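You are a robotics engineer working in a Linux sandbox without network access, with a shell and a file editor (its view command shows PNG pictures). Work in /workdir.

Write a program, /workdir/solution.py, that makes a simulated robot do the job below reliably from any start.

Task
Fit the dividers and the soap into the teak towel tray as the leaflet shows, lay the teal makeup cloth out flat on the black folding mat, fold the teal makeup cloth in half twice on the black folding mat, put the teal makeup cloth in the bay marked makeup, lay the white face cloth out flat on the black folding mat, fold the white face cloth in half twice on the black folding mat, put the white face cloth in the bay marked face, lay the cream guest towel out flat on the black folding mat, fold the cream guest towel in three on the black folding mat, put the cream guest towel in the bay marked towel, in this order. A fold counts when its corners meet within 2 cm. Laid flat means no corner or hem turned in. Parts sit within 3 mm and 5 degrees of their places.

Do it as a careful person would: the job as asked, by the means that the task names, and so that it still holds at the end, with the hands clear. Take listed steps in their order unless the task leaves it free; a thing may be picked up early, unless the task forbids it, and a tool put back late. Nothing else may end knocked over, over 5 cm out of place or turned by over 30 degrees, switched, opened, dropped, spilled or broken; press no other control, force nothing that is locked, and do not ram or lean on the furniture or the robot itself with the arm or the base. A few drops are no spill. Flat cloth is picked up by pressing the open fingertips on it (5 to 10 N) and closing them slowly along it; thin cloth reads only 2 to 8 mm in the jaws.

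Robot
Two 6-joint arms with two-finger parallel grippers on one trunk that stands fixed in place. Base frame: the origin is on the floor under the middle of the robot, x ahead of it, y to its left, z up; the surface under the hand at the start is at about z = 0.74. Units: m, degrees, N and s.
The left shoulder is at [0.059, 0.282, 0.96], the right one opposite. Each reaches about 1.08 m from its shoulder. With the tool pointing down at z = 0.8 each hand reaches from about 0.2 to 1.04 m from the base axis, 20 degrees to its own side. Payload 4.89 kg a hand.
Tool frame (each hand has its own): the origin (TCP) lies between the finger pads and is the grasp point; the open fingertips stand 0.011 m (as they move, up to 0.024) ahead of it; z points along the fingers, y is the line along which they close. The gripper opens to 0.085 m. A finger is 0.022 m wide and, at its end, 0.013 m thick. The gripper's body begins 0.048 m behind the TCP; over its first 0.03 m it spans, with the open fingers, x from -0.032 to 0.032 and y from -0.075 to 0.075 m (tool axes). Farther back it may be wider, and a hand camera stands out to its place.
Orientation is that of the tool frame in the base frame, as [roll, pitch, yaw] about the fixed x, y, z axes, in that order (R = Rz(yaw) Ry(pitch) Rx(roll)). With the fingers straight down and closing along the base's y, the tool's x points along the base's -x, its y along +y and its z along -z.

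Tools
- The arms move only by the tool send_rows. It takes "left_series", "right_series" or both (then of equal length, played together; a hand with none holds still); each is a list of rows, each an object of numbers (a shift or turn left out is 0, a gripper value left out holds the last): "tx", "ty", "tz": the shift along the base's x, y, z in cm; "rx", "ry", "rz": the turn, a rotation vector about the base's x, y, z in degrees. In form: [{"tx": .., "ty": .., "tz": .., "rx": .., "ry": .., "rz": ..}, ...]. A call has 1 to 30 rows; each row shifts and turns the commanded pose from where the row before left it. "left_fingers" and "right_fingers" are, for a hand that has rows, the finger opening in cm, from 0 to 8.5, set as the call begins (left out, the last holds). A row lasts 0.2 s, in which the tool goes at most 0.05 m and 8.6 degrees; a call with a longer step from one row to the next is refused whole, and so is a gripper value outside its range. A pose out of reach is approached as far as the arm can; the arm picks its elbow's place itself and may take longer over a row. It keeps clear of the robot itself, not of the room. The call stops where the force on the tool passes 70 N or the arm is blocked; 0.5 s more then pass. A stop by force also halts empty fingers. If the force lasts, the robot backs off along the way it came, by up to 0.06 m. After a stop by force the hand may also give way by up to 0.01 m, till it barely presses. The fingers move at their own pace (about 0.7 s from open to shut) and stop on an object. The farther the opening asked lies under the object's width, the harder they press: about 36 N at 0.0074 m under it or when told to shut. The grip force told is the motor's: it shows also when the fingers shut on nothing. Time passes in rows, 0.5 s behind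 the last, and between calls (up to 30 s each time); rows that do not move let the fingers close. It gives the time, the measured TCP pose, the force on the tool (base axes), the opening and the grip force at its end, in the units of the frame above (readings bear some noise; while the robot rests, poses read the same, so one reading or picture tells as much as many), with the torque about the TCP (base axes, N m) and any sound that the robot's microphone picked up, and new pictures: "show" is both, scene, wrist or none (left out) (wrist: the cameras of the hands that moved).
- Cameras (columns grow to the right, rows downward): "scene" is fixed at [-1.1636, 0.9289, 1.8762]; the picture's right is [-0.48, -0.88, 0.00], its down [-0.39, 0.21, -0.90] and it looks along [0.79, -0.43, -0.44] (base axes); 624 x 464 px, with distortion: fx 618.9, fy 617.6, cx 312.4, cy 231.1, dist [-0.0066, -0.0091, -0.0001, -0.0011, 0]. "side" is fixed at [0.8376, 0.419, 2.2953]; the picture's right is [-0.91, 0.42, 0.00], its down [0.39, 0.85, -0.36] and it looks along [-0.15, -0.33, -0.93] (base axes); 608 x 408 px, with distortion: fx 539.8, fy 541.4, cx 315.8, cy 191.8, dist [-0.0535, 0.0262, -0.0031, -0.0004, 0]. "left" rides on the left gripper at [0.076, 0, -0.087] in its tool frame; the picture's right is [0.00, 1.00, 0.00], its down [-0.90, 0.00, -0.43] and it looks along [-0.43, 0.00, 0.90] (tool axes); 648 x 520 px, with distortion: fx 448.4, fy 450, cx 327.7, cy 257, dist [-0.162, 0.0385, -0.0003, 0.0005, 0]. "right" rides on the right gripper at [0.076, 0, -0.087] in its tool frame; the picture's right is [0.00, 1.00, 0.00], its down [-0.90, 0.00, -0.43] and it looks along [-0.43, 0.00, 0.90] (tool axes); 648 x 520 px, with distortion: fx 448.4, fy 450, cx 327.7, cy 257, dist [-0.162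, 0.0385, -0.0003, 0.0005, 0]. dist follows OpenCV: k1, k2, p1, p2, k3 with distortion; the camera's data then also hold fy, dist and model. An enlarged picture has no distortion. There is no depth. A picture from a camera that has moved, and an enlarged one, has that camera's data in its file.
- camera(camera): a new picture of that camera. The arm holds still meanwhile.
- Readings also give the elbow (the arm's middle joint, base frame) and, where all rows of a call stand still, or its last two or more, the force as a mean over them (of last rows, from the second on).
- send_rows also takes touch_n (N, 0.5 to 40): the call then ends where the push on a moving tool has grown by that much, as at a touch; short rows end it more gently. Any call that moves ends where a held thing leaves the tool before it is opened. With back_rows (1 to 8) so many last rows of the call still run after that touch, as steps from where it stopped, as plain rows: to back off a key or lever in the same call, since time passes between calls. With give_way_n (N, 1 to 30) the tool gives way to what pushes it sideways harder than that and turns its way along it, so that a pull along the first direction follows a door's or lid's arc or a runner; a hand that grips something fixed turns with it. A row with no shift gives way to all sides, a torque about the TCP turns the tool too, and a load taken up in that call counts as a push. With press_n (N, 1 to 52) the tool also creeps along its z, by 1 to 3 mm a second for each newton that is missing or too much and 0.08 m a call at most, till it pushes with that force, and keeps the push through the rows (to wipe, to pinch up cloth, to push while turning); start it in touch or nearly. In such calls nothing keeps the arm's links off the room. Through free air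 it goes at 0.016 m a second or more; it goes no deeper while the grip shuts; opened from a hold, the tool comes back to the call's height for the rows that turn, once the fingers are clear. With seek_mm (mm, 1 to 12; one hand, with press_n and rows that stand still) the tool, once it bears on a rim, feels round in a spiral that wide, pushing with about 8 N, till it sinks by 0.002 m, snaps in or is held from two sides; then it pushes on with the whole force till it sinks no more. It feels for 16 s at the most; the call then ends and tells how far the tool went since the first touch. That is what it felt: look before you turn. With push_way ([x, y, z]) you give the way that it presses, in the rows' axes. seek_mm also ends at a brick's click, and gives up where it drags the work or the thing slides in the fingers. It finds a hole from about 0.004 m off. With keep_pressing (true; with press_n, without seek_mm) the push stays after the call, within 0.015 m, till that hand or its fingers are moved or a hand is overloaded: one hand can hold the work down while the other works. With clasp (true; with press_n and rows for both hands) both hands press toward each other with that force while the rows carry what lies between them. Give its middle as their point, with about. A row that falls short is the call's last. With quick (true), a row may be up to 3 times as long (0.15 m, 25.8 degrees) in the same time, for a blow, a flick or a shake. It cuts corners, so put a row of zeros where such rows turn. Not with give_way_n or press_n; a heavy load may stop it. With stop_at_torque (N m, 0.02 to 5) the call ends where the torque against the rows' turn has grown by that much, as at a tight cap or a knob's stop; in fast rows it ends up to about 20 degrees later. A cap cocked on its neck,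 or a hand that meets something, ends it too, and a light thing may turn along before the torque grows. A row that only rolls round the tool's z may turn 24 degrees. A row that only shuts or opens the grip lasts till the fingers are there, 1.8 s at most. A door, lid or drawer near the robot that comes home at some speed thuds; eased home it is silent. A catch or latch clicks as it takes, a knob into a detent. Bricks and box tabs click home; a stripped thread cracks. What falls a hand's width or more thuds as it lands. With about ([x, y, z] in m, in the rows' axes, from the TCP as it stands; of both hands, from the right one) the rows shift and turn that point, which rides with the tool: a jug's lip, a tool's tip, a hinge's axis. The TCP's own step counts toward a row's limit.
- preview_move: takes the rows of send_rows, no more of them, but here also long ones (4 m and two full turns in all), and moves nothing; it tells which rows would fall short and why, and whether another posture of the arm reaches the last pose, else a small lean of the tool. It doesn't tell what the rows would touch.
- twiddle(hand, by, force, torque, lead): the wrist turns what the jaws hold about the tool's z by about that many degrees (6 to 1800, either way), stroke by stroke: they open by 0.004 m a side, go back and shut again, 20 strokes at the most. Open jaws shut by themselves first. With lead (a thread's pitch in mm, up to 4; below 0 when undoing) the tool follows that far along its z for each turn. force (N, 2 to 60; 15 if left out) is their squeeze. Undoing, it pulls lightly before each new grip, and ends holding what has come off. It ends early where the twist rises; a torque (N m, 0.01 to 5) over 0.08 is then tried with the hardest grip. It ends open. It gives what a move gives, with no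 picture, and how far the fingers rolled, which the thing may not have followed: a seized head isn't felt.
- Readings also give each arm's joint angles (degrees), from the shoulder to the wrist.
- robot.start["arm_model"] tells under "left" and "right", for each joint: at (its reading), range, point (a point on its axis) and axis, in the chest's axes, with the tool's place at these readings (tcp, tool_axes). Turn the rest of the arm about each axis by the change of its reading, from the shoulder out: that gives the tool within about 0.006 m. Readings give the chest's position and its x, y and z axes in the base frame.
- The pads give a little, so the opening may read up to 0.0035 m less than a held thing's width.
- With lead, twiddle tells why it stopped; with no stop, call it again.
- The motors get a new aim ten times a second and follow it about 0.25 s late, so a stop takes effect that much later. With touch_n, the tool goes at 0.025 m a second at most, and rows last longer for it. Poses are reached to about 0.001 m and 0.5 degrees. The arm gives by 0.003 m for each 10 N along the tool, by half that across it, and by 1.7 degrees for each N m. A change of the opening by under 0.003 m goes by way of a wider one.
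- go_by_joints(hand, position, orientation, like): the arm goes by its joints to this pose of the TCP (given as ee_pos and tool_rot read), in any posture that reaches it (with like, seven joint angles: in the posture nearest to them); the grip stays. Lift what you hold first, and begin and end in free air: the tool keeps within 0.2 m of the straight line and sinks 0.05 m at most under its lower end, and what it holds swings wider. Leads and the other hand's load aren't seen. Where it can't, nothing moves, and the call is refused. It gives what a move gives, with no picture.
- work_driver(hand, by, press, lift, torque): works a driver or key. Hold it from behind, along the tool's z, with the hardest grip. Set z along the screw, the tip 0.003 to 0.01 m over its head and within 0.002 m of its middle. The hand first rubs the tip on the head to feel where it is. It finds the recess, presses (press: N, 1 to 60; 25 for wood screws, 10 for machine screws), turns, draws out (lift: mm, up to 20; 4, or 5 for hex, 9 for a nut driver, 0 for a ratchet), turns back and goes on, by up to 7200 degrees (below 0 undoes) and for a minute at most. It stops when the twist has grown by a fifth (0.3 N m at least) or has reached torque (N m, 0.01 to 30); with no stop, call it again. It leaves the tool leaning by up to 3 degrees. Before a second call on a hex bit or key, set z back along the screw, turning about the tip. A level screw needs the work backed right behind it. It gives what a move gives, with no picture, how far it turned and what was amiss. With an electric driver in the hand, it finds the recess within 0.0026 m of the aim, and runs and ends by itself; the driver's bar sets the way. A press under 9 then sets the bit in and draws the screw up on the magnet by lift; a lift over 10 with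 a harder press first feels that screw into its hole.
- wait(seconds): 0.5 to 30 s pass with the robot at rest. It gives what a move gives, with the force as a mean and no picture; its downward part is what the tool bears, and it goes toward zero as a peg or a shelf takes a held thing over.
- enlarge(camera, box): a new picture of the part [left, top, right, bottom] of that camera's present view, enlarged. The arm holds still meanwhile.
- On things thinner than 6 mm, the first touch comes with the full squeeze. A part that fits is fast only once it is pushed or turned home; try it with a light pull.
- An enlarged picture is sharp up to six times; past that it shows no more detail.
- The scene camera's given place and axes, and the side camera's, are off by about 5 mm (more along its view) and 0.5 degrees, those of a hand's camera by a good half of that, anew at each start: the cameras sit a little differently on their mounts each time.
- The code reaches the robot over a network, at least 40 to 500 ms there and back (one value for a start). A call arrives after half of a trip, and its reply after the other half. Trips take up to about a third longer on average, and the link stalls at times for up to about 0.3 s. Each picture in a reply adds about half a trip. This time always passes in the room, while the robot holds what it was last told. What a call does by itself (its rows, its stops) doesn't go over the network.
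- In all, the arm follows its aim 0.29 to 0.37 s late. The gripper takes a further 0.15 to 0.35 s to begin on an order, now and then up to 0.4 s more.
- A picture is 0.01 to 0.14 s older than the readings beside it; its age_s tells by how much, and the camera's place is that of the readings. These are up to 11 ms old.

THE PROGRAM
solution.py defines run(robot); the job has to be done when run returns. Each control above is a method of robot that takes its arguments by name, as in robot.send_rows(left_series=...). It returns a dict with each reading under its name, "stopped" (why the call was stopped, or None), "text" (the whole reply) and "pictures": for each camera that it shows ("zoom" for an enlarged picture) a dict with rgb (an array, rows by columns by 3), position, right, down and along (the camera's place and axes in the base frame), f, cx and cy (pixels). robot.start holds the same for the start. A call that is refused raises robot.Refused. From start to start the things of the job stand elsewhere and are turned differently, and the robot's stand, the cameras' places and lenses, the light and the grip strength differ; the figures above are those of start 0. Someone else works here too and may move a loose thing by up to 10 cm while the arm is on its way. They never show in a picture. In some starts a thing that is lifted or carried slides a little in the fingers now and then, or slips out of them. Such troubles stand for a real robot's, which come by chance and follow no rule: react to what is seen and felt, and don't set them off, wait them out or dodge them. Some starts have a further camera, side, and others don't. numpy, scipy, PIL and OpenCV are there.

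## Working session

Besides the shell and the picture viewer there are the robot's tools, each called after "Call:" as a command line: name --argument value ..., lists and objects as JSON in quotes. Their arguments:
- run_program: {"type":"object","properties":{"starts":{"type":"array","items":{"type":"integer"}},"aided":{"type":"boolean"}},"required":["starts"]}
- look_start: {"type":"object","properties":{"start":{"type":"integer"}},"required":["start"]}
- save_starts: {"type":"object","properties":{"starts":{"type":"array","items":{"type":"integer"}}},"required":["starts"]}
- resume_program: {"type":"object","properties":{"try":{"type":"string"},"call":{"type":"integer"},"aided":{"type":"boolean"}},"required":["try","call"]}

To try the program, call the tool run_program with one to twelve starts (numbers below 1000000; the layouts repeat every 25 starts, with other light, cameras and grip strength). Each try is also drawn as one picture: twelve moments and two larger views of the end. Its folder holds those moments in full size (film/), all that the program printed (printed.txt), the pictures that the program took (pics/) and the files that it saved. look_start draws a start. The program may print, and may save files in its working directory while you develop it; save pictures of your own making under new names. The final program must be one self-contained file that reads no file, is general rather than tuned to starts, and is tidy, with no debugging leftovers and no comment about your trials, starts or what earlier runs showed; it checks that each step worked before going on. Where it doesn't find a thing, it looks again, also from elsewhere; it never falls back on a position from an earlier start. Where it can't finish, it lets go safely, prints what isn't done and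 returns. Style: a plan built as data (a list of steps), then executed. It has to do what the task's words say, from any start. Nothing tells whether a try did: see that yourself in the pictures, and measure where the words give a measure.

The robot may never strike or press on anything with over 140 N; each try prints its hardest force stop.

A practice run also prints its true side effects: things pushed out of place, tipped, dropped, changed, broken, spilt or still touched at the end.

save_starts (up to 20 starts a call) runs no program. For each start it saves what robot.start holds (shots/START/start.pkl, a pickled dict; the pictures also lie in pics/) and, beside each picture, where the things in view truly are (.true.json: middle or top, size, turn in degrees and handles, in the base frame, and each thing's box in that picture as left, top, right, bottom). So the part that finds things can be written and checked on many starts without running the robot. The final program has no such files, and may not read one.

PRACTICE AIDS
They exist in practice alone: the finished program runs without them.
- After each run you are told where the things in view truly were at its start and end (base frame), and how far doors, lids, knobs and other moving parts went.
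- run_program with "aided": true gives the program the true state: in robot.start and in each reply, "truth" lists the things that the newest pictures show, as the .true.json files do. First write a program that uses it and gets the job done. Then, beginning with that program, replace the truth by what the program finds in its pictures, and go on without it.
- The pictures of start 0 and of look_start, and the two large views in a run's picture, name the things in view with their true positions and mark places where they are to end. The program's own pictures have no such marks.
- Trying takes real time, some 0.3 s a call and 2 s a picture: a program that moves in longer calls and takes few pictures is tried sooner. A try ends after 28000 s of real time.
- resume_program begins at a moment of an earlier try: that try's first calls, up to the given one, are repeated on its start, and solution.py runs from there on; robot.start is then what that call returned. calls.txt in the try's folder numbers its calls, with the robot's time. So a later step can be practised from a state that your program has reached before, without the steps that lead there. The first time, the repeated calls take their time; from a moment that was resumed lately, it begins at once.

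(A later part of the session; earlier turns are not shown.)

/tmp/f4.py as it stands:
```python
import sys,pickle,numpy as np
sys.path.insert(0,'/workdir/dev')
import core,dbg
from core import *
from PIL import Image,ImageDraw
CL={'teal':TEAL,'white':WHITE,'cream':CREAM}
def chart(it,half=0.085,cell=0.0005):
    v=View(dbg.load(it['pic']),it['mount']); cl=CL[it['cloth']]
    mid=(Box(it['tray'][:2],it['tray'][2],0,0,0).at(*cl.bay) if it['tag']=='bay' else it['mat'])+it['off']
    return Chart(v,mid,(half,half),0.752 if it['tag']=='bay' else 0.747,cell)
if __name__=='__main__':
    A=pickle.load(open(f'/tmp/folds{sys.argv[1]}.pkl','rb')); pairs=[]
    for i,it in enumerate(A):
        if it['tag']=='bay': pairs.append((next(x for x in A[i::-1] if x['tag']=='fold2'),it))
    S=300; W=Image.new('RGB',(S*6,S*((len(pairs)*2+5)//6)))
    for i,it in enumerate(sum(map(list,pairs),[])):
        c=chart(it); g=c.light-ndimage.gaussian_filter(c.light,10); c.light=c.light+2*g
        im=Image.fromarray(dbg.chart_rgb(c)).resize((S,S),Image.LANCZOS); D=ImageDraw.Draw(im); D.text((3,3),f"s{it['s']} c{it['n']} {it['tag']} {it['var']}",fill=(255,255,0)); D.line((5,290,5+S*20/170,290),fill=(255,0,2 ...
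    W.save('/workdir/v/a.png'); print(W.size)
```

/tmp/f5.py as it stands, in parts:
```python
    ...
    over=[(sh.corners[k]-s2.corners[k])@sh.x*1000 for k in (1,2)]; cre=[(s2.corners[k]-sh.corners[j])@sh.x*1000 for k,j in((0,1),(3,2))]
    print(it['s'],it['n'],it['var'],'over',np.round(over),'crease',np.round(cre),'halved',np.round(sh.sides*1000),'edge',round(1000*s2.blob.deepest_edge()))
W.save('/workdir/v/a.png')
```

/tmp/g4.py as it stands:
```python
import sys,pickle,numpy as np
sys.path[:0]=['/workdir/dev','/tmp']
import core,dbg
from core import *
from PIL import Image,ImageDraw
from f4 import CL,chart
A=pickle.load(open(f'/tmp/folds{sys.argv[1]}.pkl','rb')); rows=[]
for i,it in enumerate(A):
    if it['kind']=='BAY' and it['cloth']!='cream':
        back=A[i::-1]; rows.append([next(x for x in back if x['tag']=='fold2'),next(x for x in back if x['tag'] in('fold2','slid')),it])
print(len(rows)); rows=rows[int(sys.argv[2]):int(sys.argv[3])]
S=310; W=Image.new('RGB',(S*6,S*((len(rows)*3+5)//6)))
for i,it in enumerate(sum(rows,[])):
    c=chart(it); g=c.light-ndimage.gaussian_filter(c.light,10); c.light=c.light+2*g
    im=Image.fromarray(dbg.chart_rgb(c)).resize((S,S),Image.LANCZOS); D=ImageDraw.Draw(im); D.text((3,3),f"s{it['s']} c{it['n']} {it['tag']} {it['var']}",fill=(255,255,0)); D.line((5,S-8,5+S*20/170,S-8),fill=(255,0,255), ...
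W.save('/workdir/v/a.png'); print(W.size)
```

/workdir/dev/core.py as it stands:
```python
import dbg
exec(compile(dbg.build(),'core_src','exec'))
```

View /workdir/v/a.png

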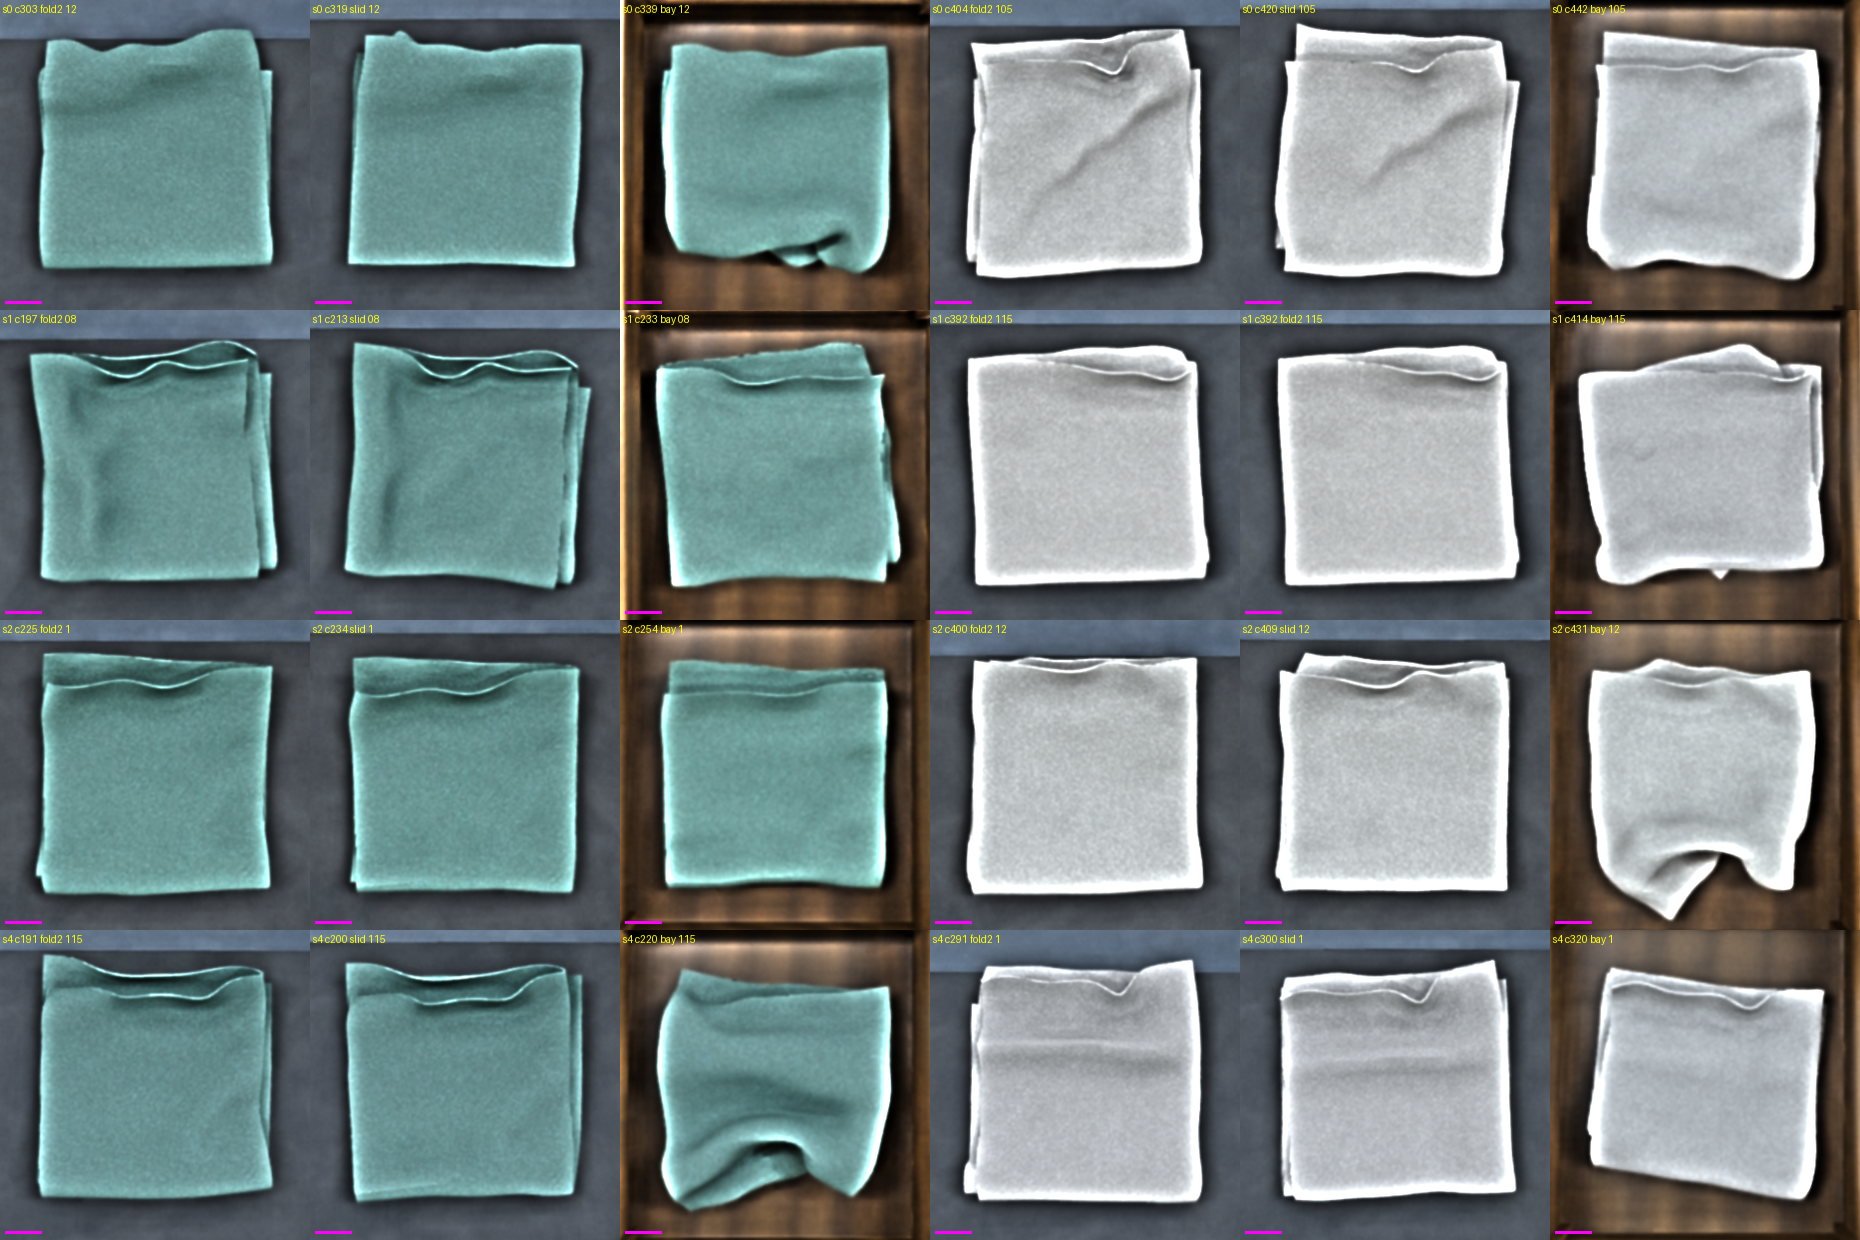

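```bash
cd /workdir; python /tmp/g4.py 023 8 18
```

```text
17
(1860, 1550)
```

View /workdir/v/a.png

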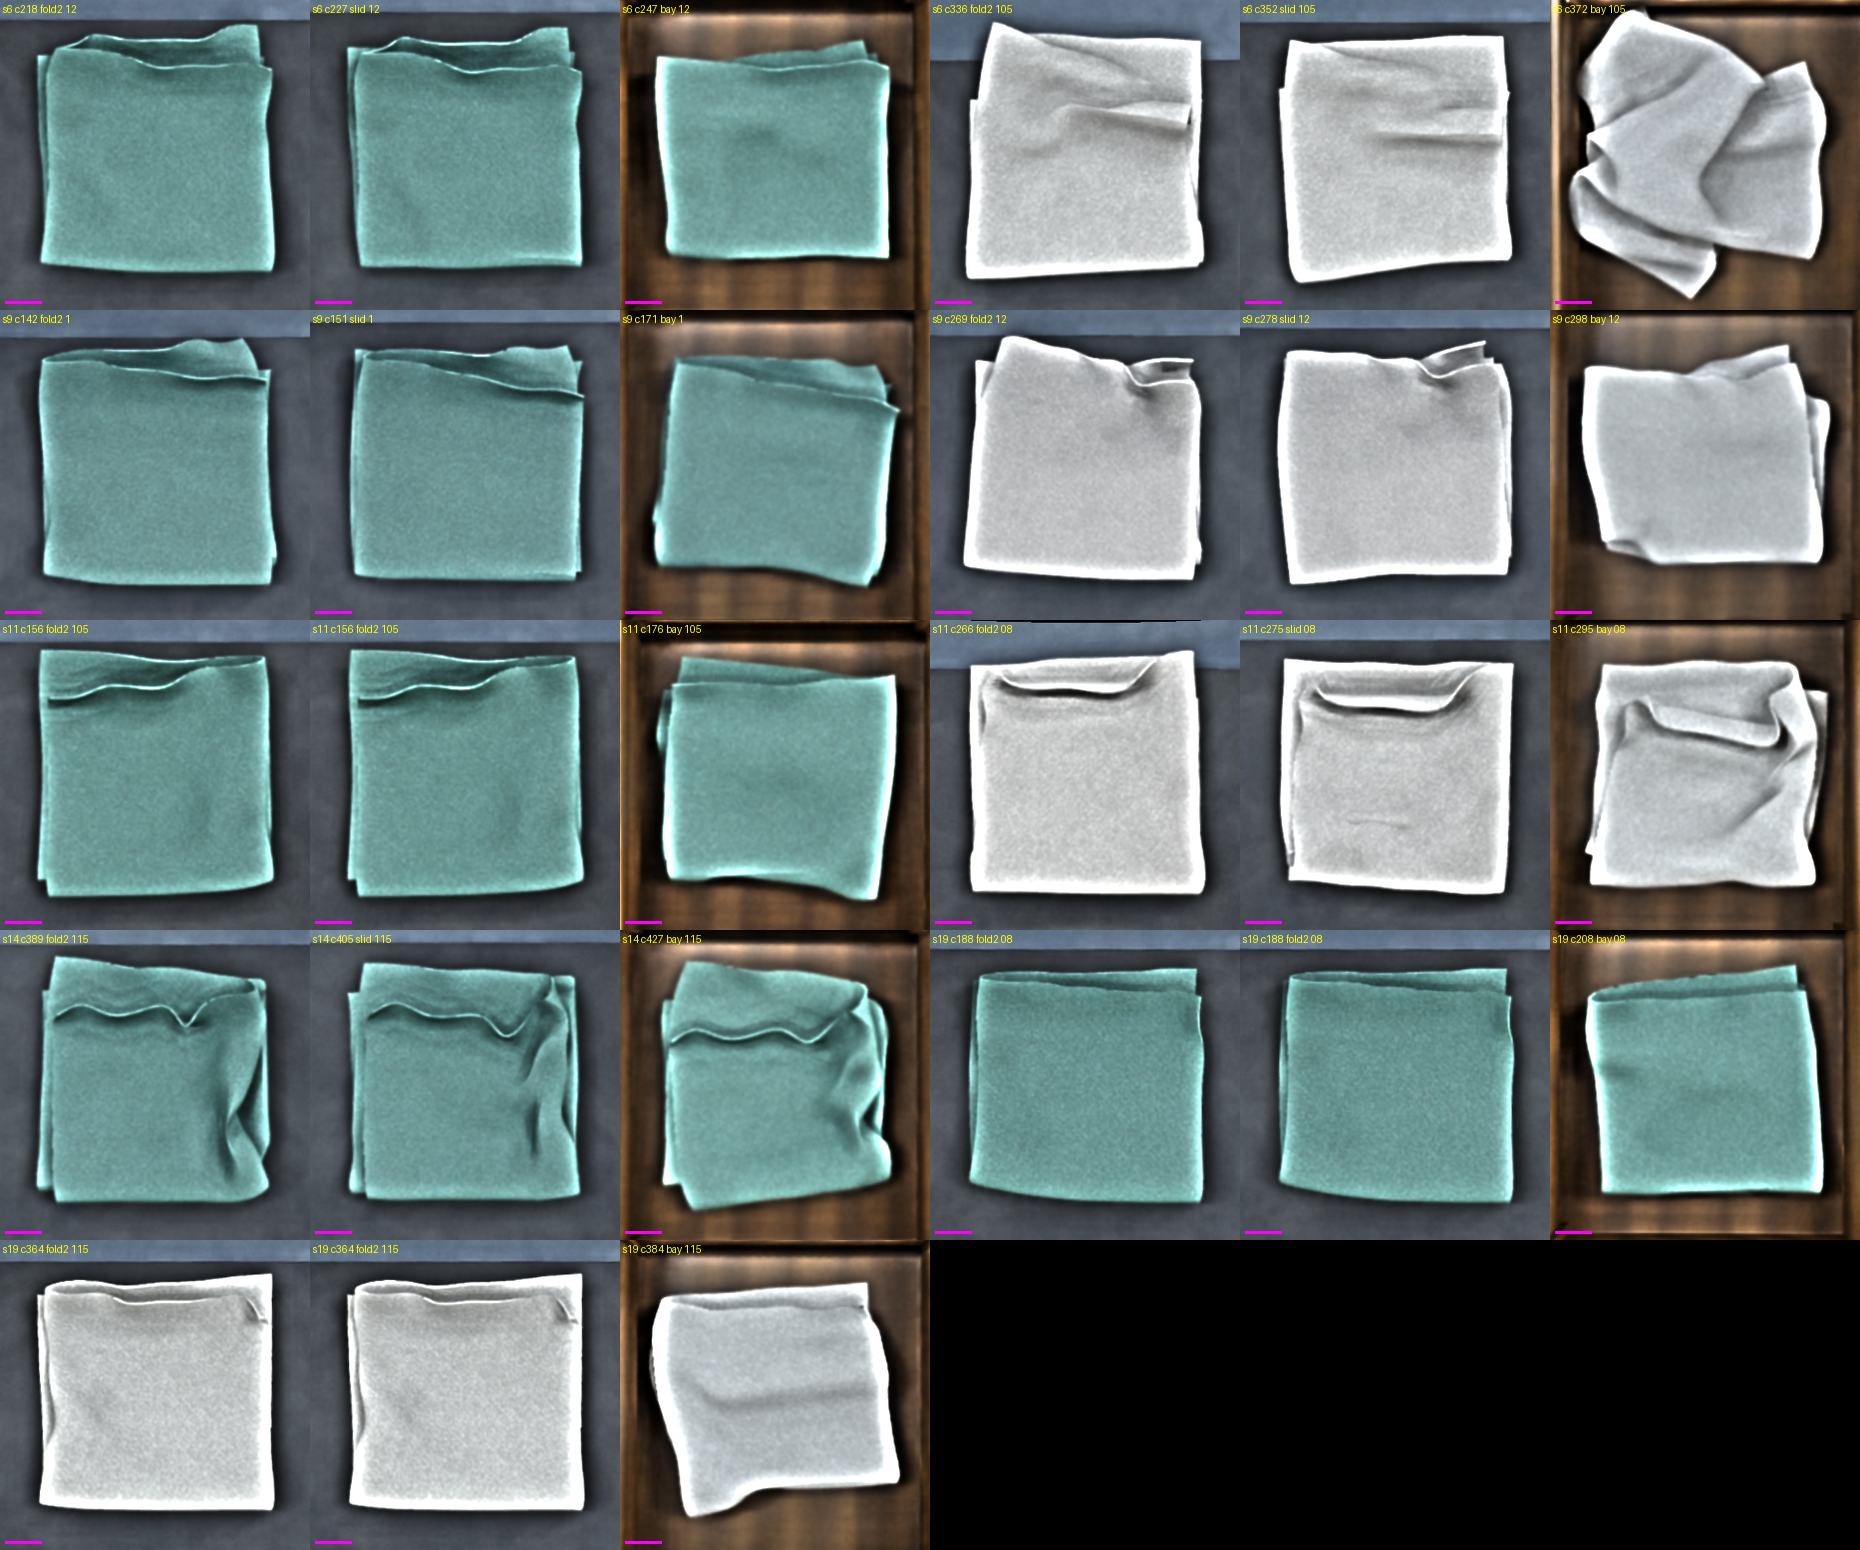

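```bash
cd /workdir; python - <<'E'
import re
for s in [0,1,2,3,4,6,7,9,11,14,19]:
    L=open(f'runs/023_start{s}/log.txt').read().split('\n'); last=[]
    for i,l in enumerate(L):
        if l.startswith('# FOLDED'): last=[]; f=l
        if l.startswith('# again'): last=[]
        if l.startswith(('# closed','# pinched')): last.append(re.sub(r"[\[\]\(\)',]|right|left|np.float64","",l[2:]))
        if l.startswith('# OVER 0'): print(s,'   fold2',last,l[7:26])
        if l.startswith('# BAY'): print(s,'bay',last,l[6:42])
E
python /tmp/f3.py 022 >/dev/null; sed -i "s/,'edge',round(1000\*s2.blob.deepest_edge())//" /tmp/f5.py; python /tmp/f5.py 022 0 24
```

```text
0 bay ['closed  0.0058 27.4', 'pinched 0.058  0.0058 27.4 3'] [236.388 117.422 241.881 103.225] [1
0    fold2 ['closed  0.0043 35.3', 'pinched 0.054  0.0043 35.3 2'] 0 [20.607 10.228] [
0 bay ['closed  0.0038 36.2', 'pinched 0.058  0.0038 36.2 3'] [117.902 125.843 107.296 122.171] [1
0    fold2 ['closed  0.003 35.9', 'pinched 0.054  0.003 35.9 2'] 0 [17.888  8.795] [
0 bay ['closed  0.0044 10.7', 'pinched 0.058  0.0036 35.8 3'] [118.213 120.065 122.181 122.653] [2
1    fold2 ['closed  0.0037 34.5', 'pinched 0.054  0.0037 34.5 2'] 0 [16.934  1.73 ] [
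1 bay ['closed  0.0101 33.4', 'pinched 0.058  0.0101 33.4 3'] [128.314 122.323 116.67  124.997] [2
1    fold2 ['closed  0.01 33.0', 'pinched 0.054  0.01 33.0 2'] 0 [ 7.336 -6.922] [
1 bay ['closed  0.0039 9.8', 'pinched 0.058  0.0037 34.4 3'] [125.679 136.626 106.739 118.656] [ 
1 bay ['closed  0.0041 35.0', 'pinched 0.058  0.0041 35.0 3'] [202.29  130.604 238.397 103.741] [ 
2    fold2 ['closed  0.0035 12.6', 'pinched 0.054  0.0032 34.9 2'] 0 [ 5.405 11.347] [
2 bay ['closed  0.0081 25.7', 'pinched 0.058  0.0081 25.7 3'] [113.024 124.058 122.971 119.775] [2
2    fold2 ['closed  0.0037 12.0', 'pinched 0.054  0.0028 34.4 2'] 0 [14.893 11.709] [
2 bay ['closed  0.0035 13.4', 'pinched 0.058  0.0031 35.2 3'] [ 57.721 129.172 156.254 148.14 ] [ 
2 bay ['closed  0.0036 29.8', 'pinched 0.058  0.0036 29.8 3'] [243.805 120.005 237.974 111.206] [1
3 bay ['closed  0.0104 26.8', 'pinched 0.058  0.0104 26.8 3'] [244.68  120.117 229.003 111.643] [1
3    fold2 ['closed  0.0037 28.8', 'pinched 0.054  0.0037 28.8 2'] 0 [20.79  15.529] [
4    fold2 ['closed  0.0034 14.4', 'pinched 0.054  0.0032 38.8 2'] 0 [4.097 9.005] [12
4 bay ['closed  0.0039 38.8', 'pinched 0.058  0.0039 38.8 3'] [ 91.321 130.058 129.702 120.751] [4
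4    fold2 ['closed  0.0039 13.6', 'pinched 0.054  0.0034 38.4 2'] 0 [15.182 22.379] [
4 bay ['closed  0.0074 29.9', 'pinched 0.058  0.0074 29.9 3'] [110.62  118.388 101.539 125.297] [1
4 bay ['closed  0.0066 18.0', 'pinched 0.058  0.0066 18.0 3'] [239.881 112.05  232.459 104.315] [ 
6    fold2 ['closed  0.0035 27.7', 'pinched 0.054  0.0035 27.7 2'] 0 [6.96  8.717] [13
6 bay ['closed  0.0074 19.1', 'pinched 0.058  0.0074 19.1 3'] [116.263 129.221 104.65  118.308] [1
6    fold2 ['closed  0.004 9.8', 'pinched 0.054  0.0034 28.3 2'] 0 [23.881 32.114] [
6 bay ['closed  0.0104 24.9', 'pinched 0.058  0.0104 24.9 3'] [ 76.164 135.892 166.481 136.357] [ 
7 bay ['closed  0.0058 26.6', 'pinched 0.058  0.0058 26.6 3'] [238.613 113.666 236.024 105.354] [ 
9    fold2 ['closed  0.0031 40.1', 'pinched 0.054  0.0031 40.1 2'] 0 [17.581  6.971] [
9 bay ['closed  0.0068 28.3', 'pinched 0.058  0.0068 28.3 3'] [116.275 122.691 112.783 127.68 ] [1
9    fold2 ['closed  0.0039 39.8', 'pinched 0.054  0.0039 39.8 2'] 0 [-5.847 17.79 ] [
9 bay ['closed  0.0038 23.3', 'pinched 0.058  0.0038 23.3 3'] [112.361 130.274 102.087 122.19 ] [1
9 bay ['closed  0.0068 34.9', 'pinched 0.058  0.0068 34.9 3'] [226.129 116.464 241.327 104.4  ] [6
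11    fold2 ['closed  0.0033 29.0', 'pinched 0.054  0.0033 29.0 2'] 0 [4.015 7.819] [12
11 bay ['closed  0.0039 28.3', 'pinched 0.058  0.0039 28.3 3'] [115.824 133.62  118.694 118.705] [2
11    fold2 ['closed  0.0035 28.6', 'pinched 0.054  0.0035 28.6 2'] 0 [23.443 16.439] [
11 bay ['closed  0.0042 29.1', 'pinched 0.058  0.0042 29.1 3'] [122.433 121.741 115.58  118.71 ] [5
11 bay ['closed  0.0052 28.8', 'pinched 0.058  0.0052 28.8 3'] [241.362 116.898 235.034 114.607] [2
14 bay ['closed  0.0085 29.8', 'pinched 0.058  0.0085 29.8 3'] [237.648 106.405 235.137 110.308] [ 
14    fold2 ['closed  0.0038 30.6', 'pinched 0.054  0.0038 30.6 2'] 0 [0.429 8.016] [12
14 bay ['closed  0.0061 12.4', 'pinched 0.058  0.0032 30.6 3'] [110.901 121.708 136.439 119.966] [1
19    fold2 ['closed  0.0037 43.8', 'pinched 0.054  0.0037 43.8 2'] 0 [-2.349  3.78 ] [
19 bay ['closed  0.0042 43.5', 'pinched 0.058  0.0042 43.5 3'] [122.041 123.037 113.482 120.143] [2
19    fold2 ['closed  0.0031 43.8', 'pinched 0.054  0.0031 43.8 2'] 0 [7.658 4.125] [12
19 bay ['closed  0.0052 28.0', 'pinched 0.058  0.0052 28.0 3'] [101.204 125.993 111.891 117.73 ] [3
19 bay ['closed  0.0075 28.7', 'pinched 0.058  0.0075 28.7 3'] [238.923 121.918 241.039 103.086] [3
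40
0 364 44,09, over [42. 20.] crease [95. 97.] halved [245. 123. 244. 125.]
1 279 44,09, over [15. 35.] crease [103. 108.] halved [249. 126. 247. 123.]
2 633 44,09, over [6. 4.] crease [119. 124.] halved [243. 124. 251. 123.]
4 270 44,09, over [1. 4.] crease [123. 125.] halved [247. 126. 248. 122.]
6 273 44,09, over [ 4. -3.] crease [128. 124.] halved [241. 122. 249. 125.]
9 403 44,09, over [13.  7.] crease [116. 116.] halved [248. 124. 243. 124.]
11 349 44,09, over [-11.  42.] crease [118. 170.] halved [252. 123. 245. 125.]
14 242 44,09, over [-5. 14.] crease [121. 168.] halved [245. 120. 247. 126.]
15 592 44,09, over [12.  7.] crease [115. 132.] halved [247. 127. 240. 121.]
1 537 46,06,025 over [21. 24.] crease [106. 106.] halved [243. 116. 246. 118.]
2 395 46,06,025 over [33. 46.] crease [95. 93.] halved [249. 127. 249. 121.]
3 186 46,06,025 over [24. 33.] crease [102.  99.] halved [247. 125. 243. 124.]
4 524 46,06,025 over [14. 18.] crease [114. 115.] halved [250. 122. 247. 126.]
6 467 46,06,025 over [25. 30.] crease [100. 104.] halved [246. 124. 247. 127.]
7 308 46,06,025 over [30. 42.] crease [99. 99.] halved [247. 124. 251. 122.]
9 173 46,06,025 over [39. 52.] crease [90. 94.] halved [246. 124. 243. 124.]
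9 669 46,06,025 over [24. 16.] crease [114. 109.] halved [249. 122. 242. 124.]
11 537 46,06,025 over [32. 43.] crease [97. 99.] halved [250. 122. 245. 128.]
14 428 46,06,025 over [14. 23.] crease [113. 111.] halved [247. 125. 249. 122.]
15 319 46,06,025 over [66.  6.] crease [81. 82.] halved [252. 124. 244. 126.]
19 224 46,06,025 over [50. 52.] crease [103.  93.] halved [249. 123. 244. 123.]
1 400 52,07,025 over [22. -3.] crease [109. 118.] halved [241. 126. 247. 123.]
2 237 52,07,025 over [27. 28.] crease [104. 102.] halved [249. 125. 249. 125.]
3 565 52,07,025 over [17.  8.] crease [112. 115.] halved [249. 126. 245. 124.]
```

View /workdir/v/a.png

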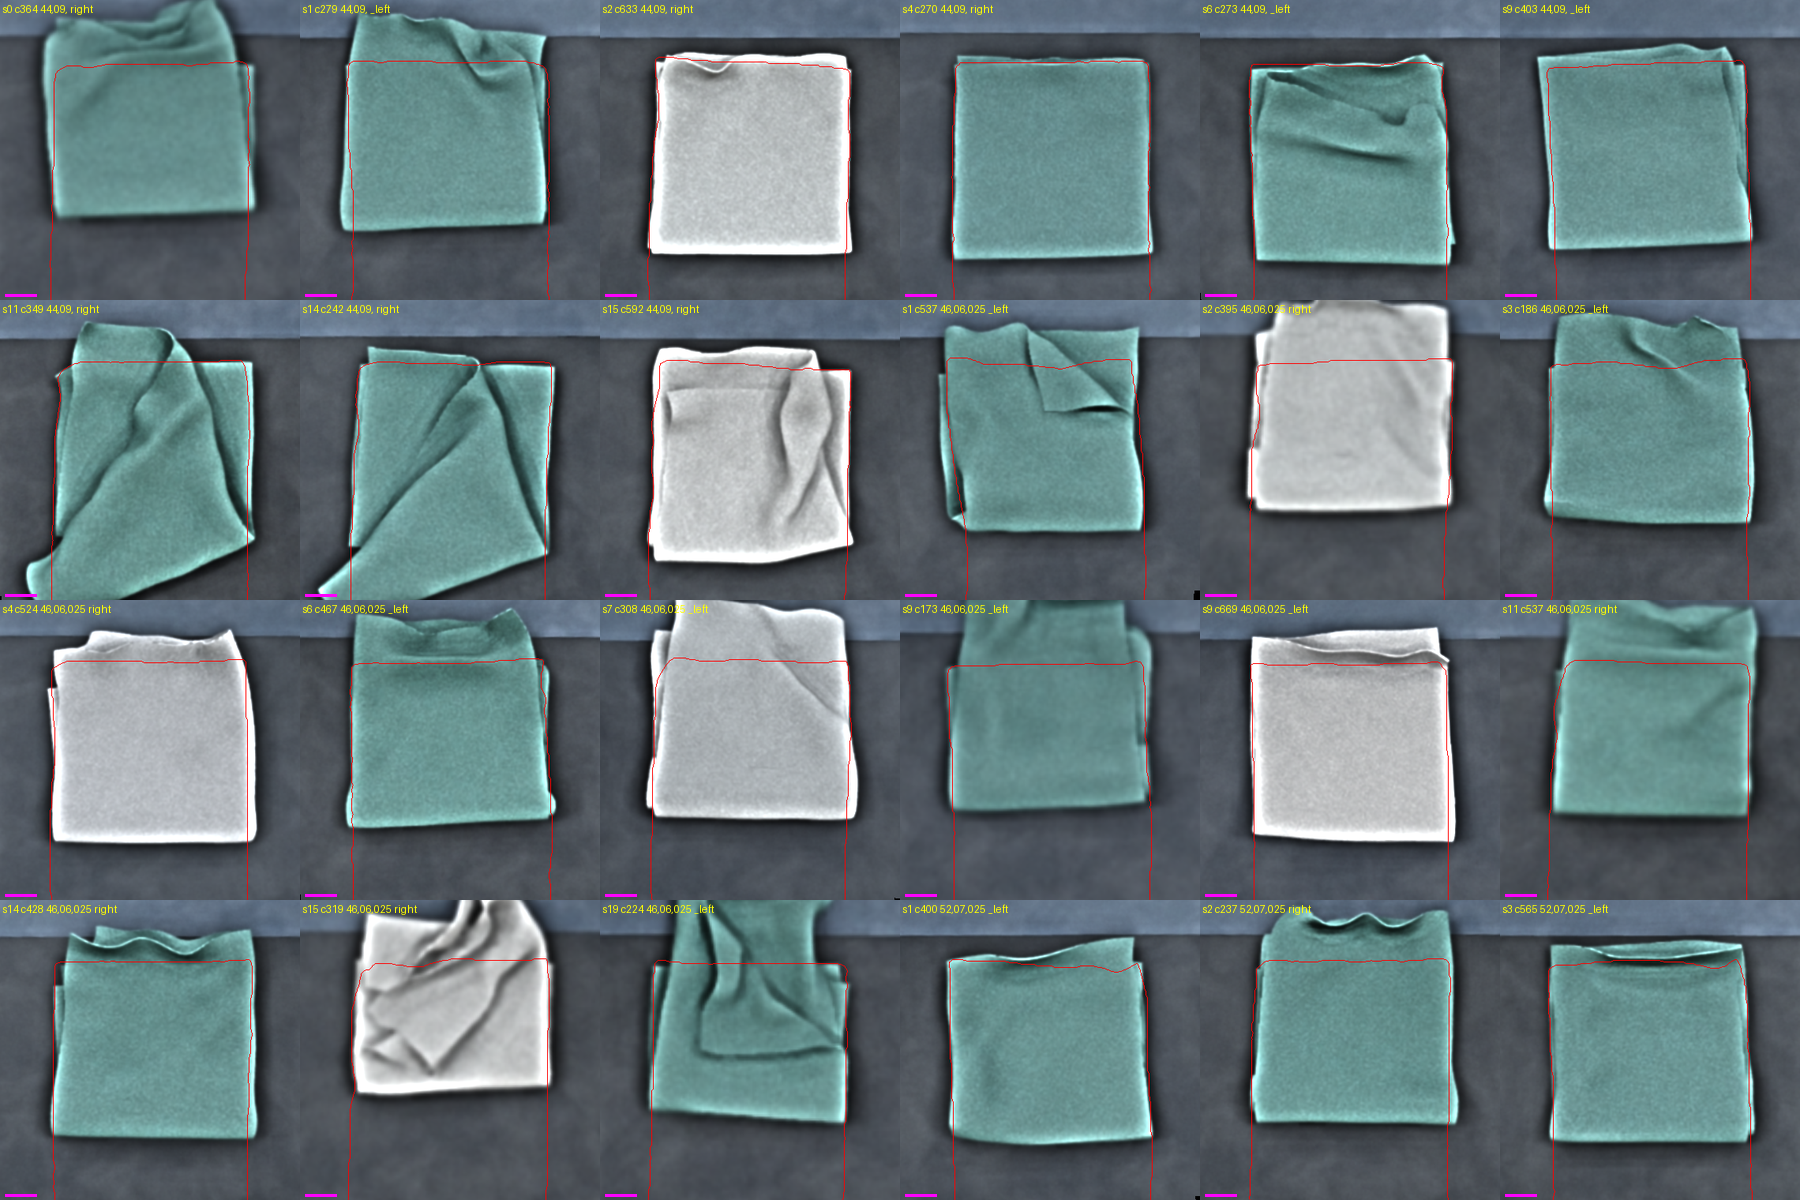

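```bash
cd /workdir; python /tmp/f5.py 022 22 40; grep -n -A22 '^# again' runs/023_start11/log.txt | head -24 | cut -c1-260
```

```text
40
2 237 52,07,025 over [27. 28.] crease [104. 102.] halved [249. 125. 249. 125.]
3 565 52,07,025 over [17.  8.] crease [112. 115.] halved [249. 126. 245. 124.]
4 431 52,07,025 over [31. 15.] crease [ 97. 113.] halved [243. 125. 245. 122.]
7 163 52,07,025 over [8. 7.] crease [114. 125.] halved [246. 122. 248. 122.]
9 579 52,07,025 over [37. 22.] crease [ 96. 105.] halved [236. 121. 248. 125.]
15 211 52,07,025 over [12. 12.] crease [115. 119.] halved [255. 122. 249. 123.]
15 704 52,07,025 over [12.  9.] crease [114. 116.] halved [247. 124. 247. 124.]
0 257 52,09, over [ 6. 27.] crease [112. 113.] halved [241. 123. 244. 122.]
1 643 52,09, over [15. 31.] crease [110.  97.] halved [245. 118. 251. 124.]
2 477 52,09, over [ 3. 10.] crease [123. 122.] halved [242. 124. 247. 124.]
3 332 52,09, over [11.  5.] crease [123. 123.] halved [247. 124. 252. 124.]
4 169 52,09, over [43. 47.] crease [96. 97.] halved [250. 125. 243. 124.]
6 598 52,09, over [ 1. -1.] crease [120. 126.] halved [245. 125. 250. 124.]
7 436 52,09, over [-1. 19.] crease [122. 111.] halved [240. 119. 247. 123.]
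11 217 52,09, over [10.  8.] crease [118. 122.] halved [244. 127. 248. 126.]
11 694 52,09, over [ 0. 12.] crease [121. 127.] halved [250. 124. 253. 122.]
15 481 52,09, over [36. 18.] crease [100. 106.] halved [250. 124. 243. 122.]
19 421 52,09, over [2. 9.] crease [125. 120.] halved [247. 127. 250. 121.]
209:# again [array([89.983,  0.   ,  0.   ]), array([89.983,  0.   ,  0.   ]), array([89.983,  0.   ,  0.   ]), array([89.983,  0.   ,  0.   ]), array([89.983,  0.   ,  0.   ])]
210-142 t=309.3 (2) 12 {'right_fingers': 5.4} L [0.4,0.3877,1.0447] [-180,0,120] F[1.4,1.0,-0.1] w0.0205 g0.1 R [0.5916,-0.0315,0.8251] [177,0,-90] F[1.3,0.4,-0.4] w0.0544 g0.1 
211-143 t=310.7 (1) 3  R [0.5929,-0.0321,0.7726] [178,0,-90] F[0.2,0.4,-0.6] w0.0544 g0.0 
212-144 t=312.3 (3) 4 {'press_n': 7} R [0.5931,-0.032,0.764] [178,0,-90] F[-0.9,-1.5,7.8] w0.0547 g1.0 
213-145 t=313.8 (3) 3 {'right_fingers': np.float64(3.97), 'press_n': 7} R [0.5887,-0.0322,0.7661] [178,0,-90] F[5.6,0.6,9.9] w0.0407 g3.4 
214-146 t=315.8 (4) 3 {'right_fingers': np.float64(2.53), 'press_n': 7} R [0.5797,-0.0319,0.7677] [178,0,-90] F[0.4,-0.8,7.6] w0.0243 g0.1 
215-147 t=317.8 (5) 3 {'right_fingers': np.float64(1.1), 'press_n': 7} R [0.5735,-0.032,0.7685] [178,0,-90] F[2.9,-0.7,8.7] w0.0107 g0.1 
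216-148 t=320.6 (7) 4 {'right_fingers': 0, 'press_n': 7} R [0.5732,-0.0319,0.7685] [178,0,-90] F[4.3,-0.7,6.0] w0.0033 g29.0 
217-# closed [('right', 0.0033, 29.0)]
218-# pinched 0.054 [('right', 0.0033, 29.0, 2)]
219-149 t=323.9 (11) 12  R [0.4071,-0.0325,0.7789] [180,0,-90] F[0.4,0.2,0.9] w0.0033 g28.9 
220-150 t=325.5 (4) 1 {'right_fingers': 5.0} R [0.4073,-0.0325,0.779] [180,0,-90] F[-1.7,0.6,0.2] w0.0499 g0.1 
221-151 t=327.7 (6) 7  R [0.346,-0.0342,0.7741] [-180,0,-90] F[-0.3,0.7,0.5] w0.0503 g0.0 
222-152 t=329.0 (3) 2  R [0.3452,-0.03,0.8463] [-180,0,-90] F[0.5,-0.8,-0.3] w0.0497 g0.0 
223-153 t=332.2 (3) 12 {'right_fingers': 8.5} L [0.3999,0.3877,1.0436] [180,0,120] F[0.1,-0.9,0.2] w0.0205 g0.0 R [0.4783,-0.0345,0.9346] [-180,-14,-180] F[-0.4,0.3,-0.3] w0.0851 g0.0 
224-154 camera {'camera': 'right'}
225-# OVER 0 [4.015 7.819] [125.389 126.282 137.691 128.826] [-69.808  38.772]
226-155 t=333.9 (2) 1 {'right_fingers': 8.5} L [0.3999,0.3877,1.0436] [180,0,120] F[-0.3,-0.3,-0.1] w0.0205 g0.0 R [0.4788,-0.0318,0.94] [180,-15,180] F[-0.2,0.1,0.7] w0.0851 g0.0 
227-156 camera {'camera': 'right'}
228-# FOLDED [125.692 125.9   137.574 128.939] [183.975 182.218] [0.921 4.135 1.94  1.091] [4.867 1.67  0.993 5.388] 0.027 [-69.963  38.734]
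229-157 t=337.0 (2) 7 {'right_fingers': 8.5} L [0.3998,0.3896,1.0447] [-180,0,120] F[0.8,0.5,0.7] w0.0205 g0.0 R [0.3689,-0.0632,0.8824] [-180,26,-140] F[-0.7,0.7,0.4] w0.0851 g0.0 
230-158 camera {'camera': 'right'}
231-# REJECT folded, its sides are 126, 126, 138, 129 mm and its layers 27 mm apart
--
```

View /workdir/v/a.png

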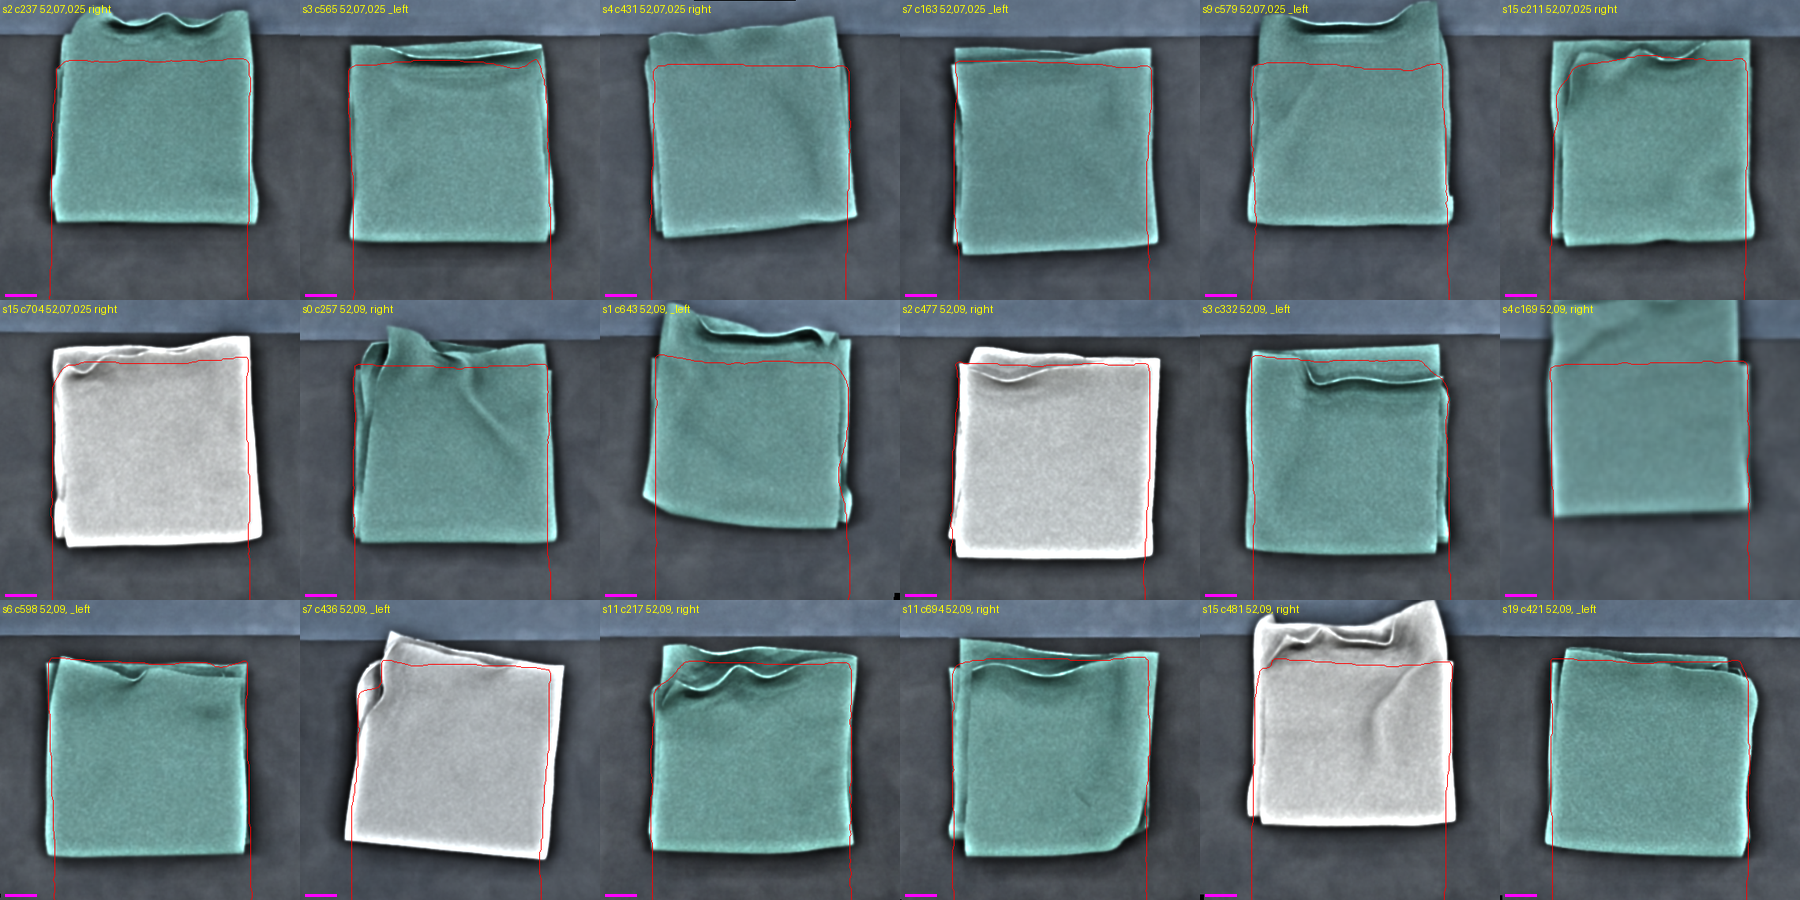

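```bash
cd /workdir; python /tmp/f4.py 022; python - <<'E'
import re
for s in [0,1,2,3,4,6,7,9,11,14,15,19]:
    L=open(f'runs/022_start{s}/log.txt').read().split('\n'); last=[]
    for i,l in enumerate(L):
        if l.startswith('# FOLDED'): last=[]; f=l
        if l.startswith(('# pinched')): last.append(re.sub(r"[\[\]\(\)',]|right|left|np.float64","",l[10:]))
        if l.startswith('# BAY'): print(s,'bay',last,l[6:42])
E
grep -n -A24 'def carry_to_bay' dev/old_p5g.txt
```

```text
(1800, 1200)
1 bay ['0.058  0.0074 32.9 3'] [102.521 117.711 114.371 123.942] [4
1 bay ['0.058  0.0036 34.4 3', '0.068  0.0063 28.5 3'] [117.06  112.133 116.883 125.947] [ 
2 bay ['0.058  0.0116 34.5 3'] [112.346 116.77  119.738 124.798] [ 
2 bay ['0.058  0.0041 34.7 3'] [105.69  131.048 106.838 111.658] [3
3 bay ['0.058  0.008 5.5 3'] [130.371 121.531 124.784 121.015] [1
4 bay ['0.058  0.0034 38.9 3', '0.068  0.0093 36.6 3'] [102.803 122.162 119.795 123.975] [1
4 bay ['0.058  0.0064 26.5 3'] [112.603 118.856 116.61  126.687] [2
4 bay ['0.058  0.0062 25.3 3'] [106.229 122.439 126.303 123.105] [ 
6 bay ['0.058  0.0038 27.6 3', '0.068  0.014 27.9 3'] [106.432 126.773 104.639 123.146] [ 
7 bay ['0.058  0.0046 39.8 3'] [109.56  129.819 129.056 123.074] [1
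9 bay ['0.058  0.0044 40.0 3'] [108.002 119.748 112.829 127.403] [ 
15 bay ['0.058  0.0071 26.0 3'] [128.043 124.261 127.639 123.656] [1
549:    def carry_to_bay(self, cloth):
550-        """Scoops up one end of the folded cloth, carries it hanging and trails it into its bay."""
551-        arms, hand, depth = self.arms, "right", scoop_depth(STOW_SCOOP)
552-        snap(None, "pick")
553-        sheet = self.seen_folded(cloth)
554-        length = sheet.size[0]
555-        near_room = sheet.middle[0] - length / 2 - (self.mat[0] - MAT_HALF[0])
556-        inward = sheet.x if cloth is CREAM and near_room > 0.012 else -sheet.x
557-        q = pose(sheet.blob.exit(sheet.middle, -inward) + depth * inward, MAT + 0.06, heading(sheet.x) + 90)
558-        self.pinch({hand: shifted(leaned(hand, q, way(q[3])), z=-0.06)}, STOW_SCOOP, inward, 3, 3, least=0.004)
559-        f, yaw, hang = -np.sign(inward[0]) * way(self.tray.yaw), self.tray.yaw + 90, length - depth
560-        bay, high = self.tray.at(*cloth.bay), TRAY_RIM + hang + 0.035
561-        over, end = bay - f * (length / 2 - 0.05), bay + f * (hang - length / 2 - 0.006)
562-        stages = [(0.12, 0, [(q[:2] + 0.3 * hang * inward, MAT + 0.7 * hang, q[3]), (q[:2] + 0.5 * hang * inward, high, q[3])]),
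563-                  (0.16, 2, [((q[:2] + over) / 2, high, yaw), (over, high, yaw)]),
564-                  (0.08, 0, [(over, TRAY_FLOOR + hang + 0.022, yaw), (bay - f * (length / 2 + 0.004), TRAY_FLOOR + hang + 0.012, yaw),
565-                             (end - 0.035 * f, TRAY_FLOOR + 0.035, yaw), (end, TRAY_FLOOR + 0.008, yaw)])]
566-        for speed, rest, stops in stages:
567-            if arms.width(hand) < HELD:
568-                raise Undone("it slipped from the fingers")
569-            arms.go({hand: [leaned(hand, pose(*stop)) for stop in stops]}, speed=speed, rest=rest)
570-            self.places[cloth] = stops[-1][0]
571-        self.rise(self.release(0.045))
572-        snap(None, "bay")
573-
```

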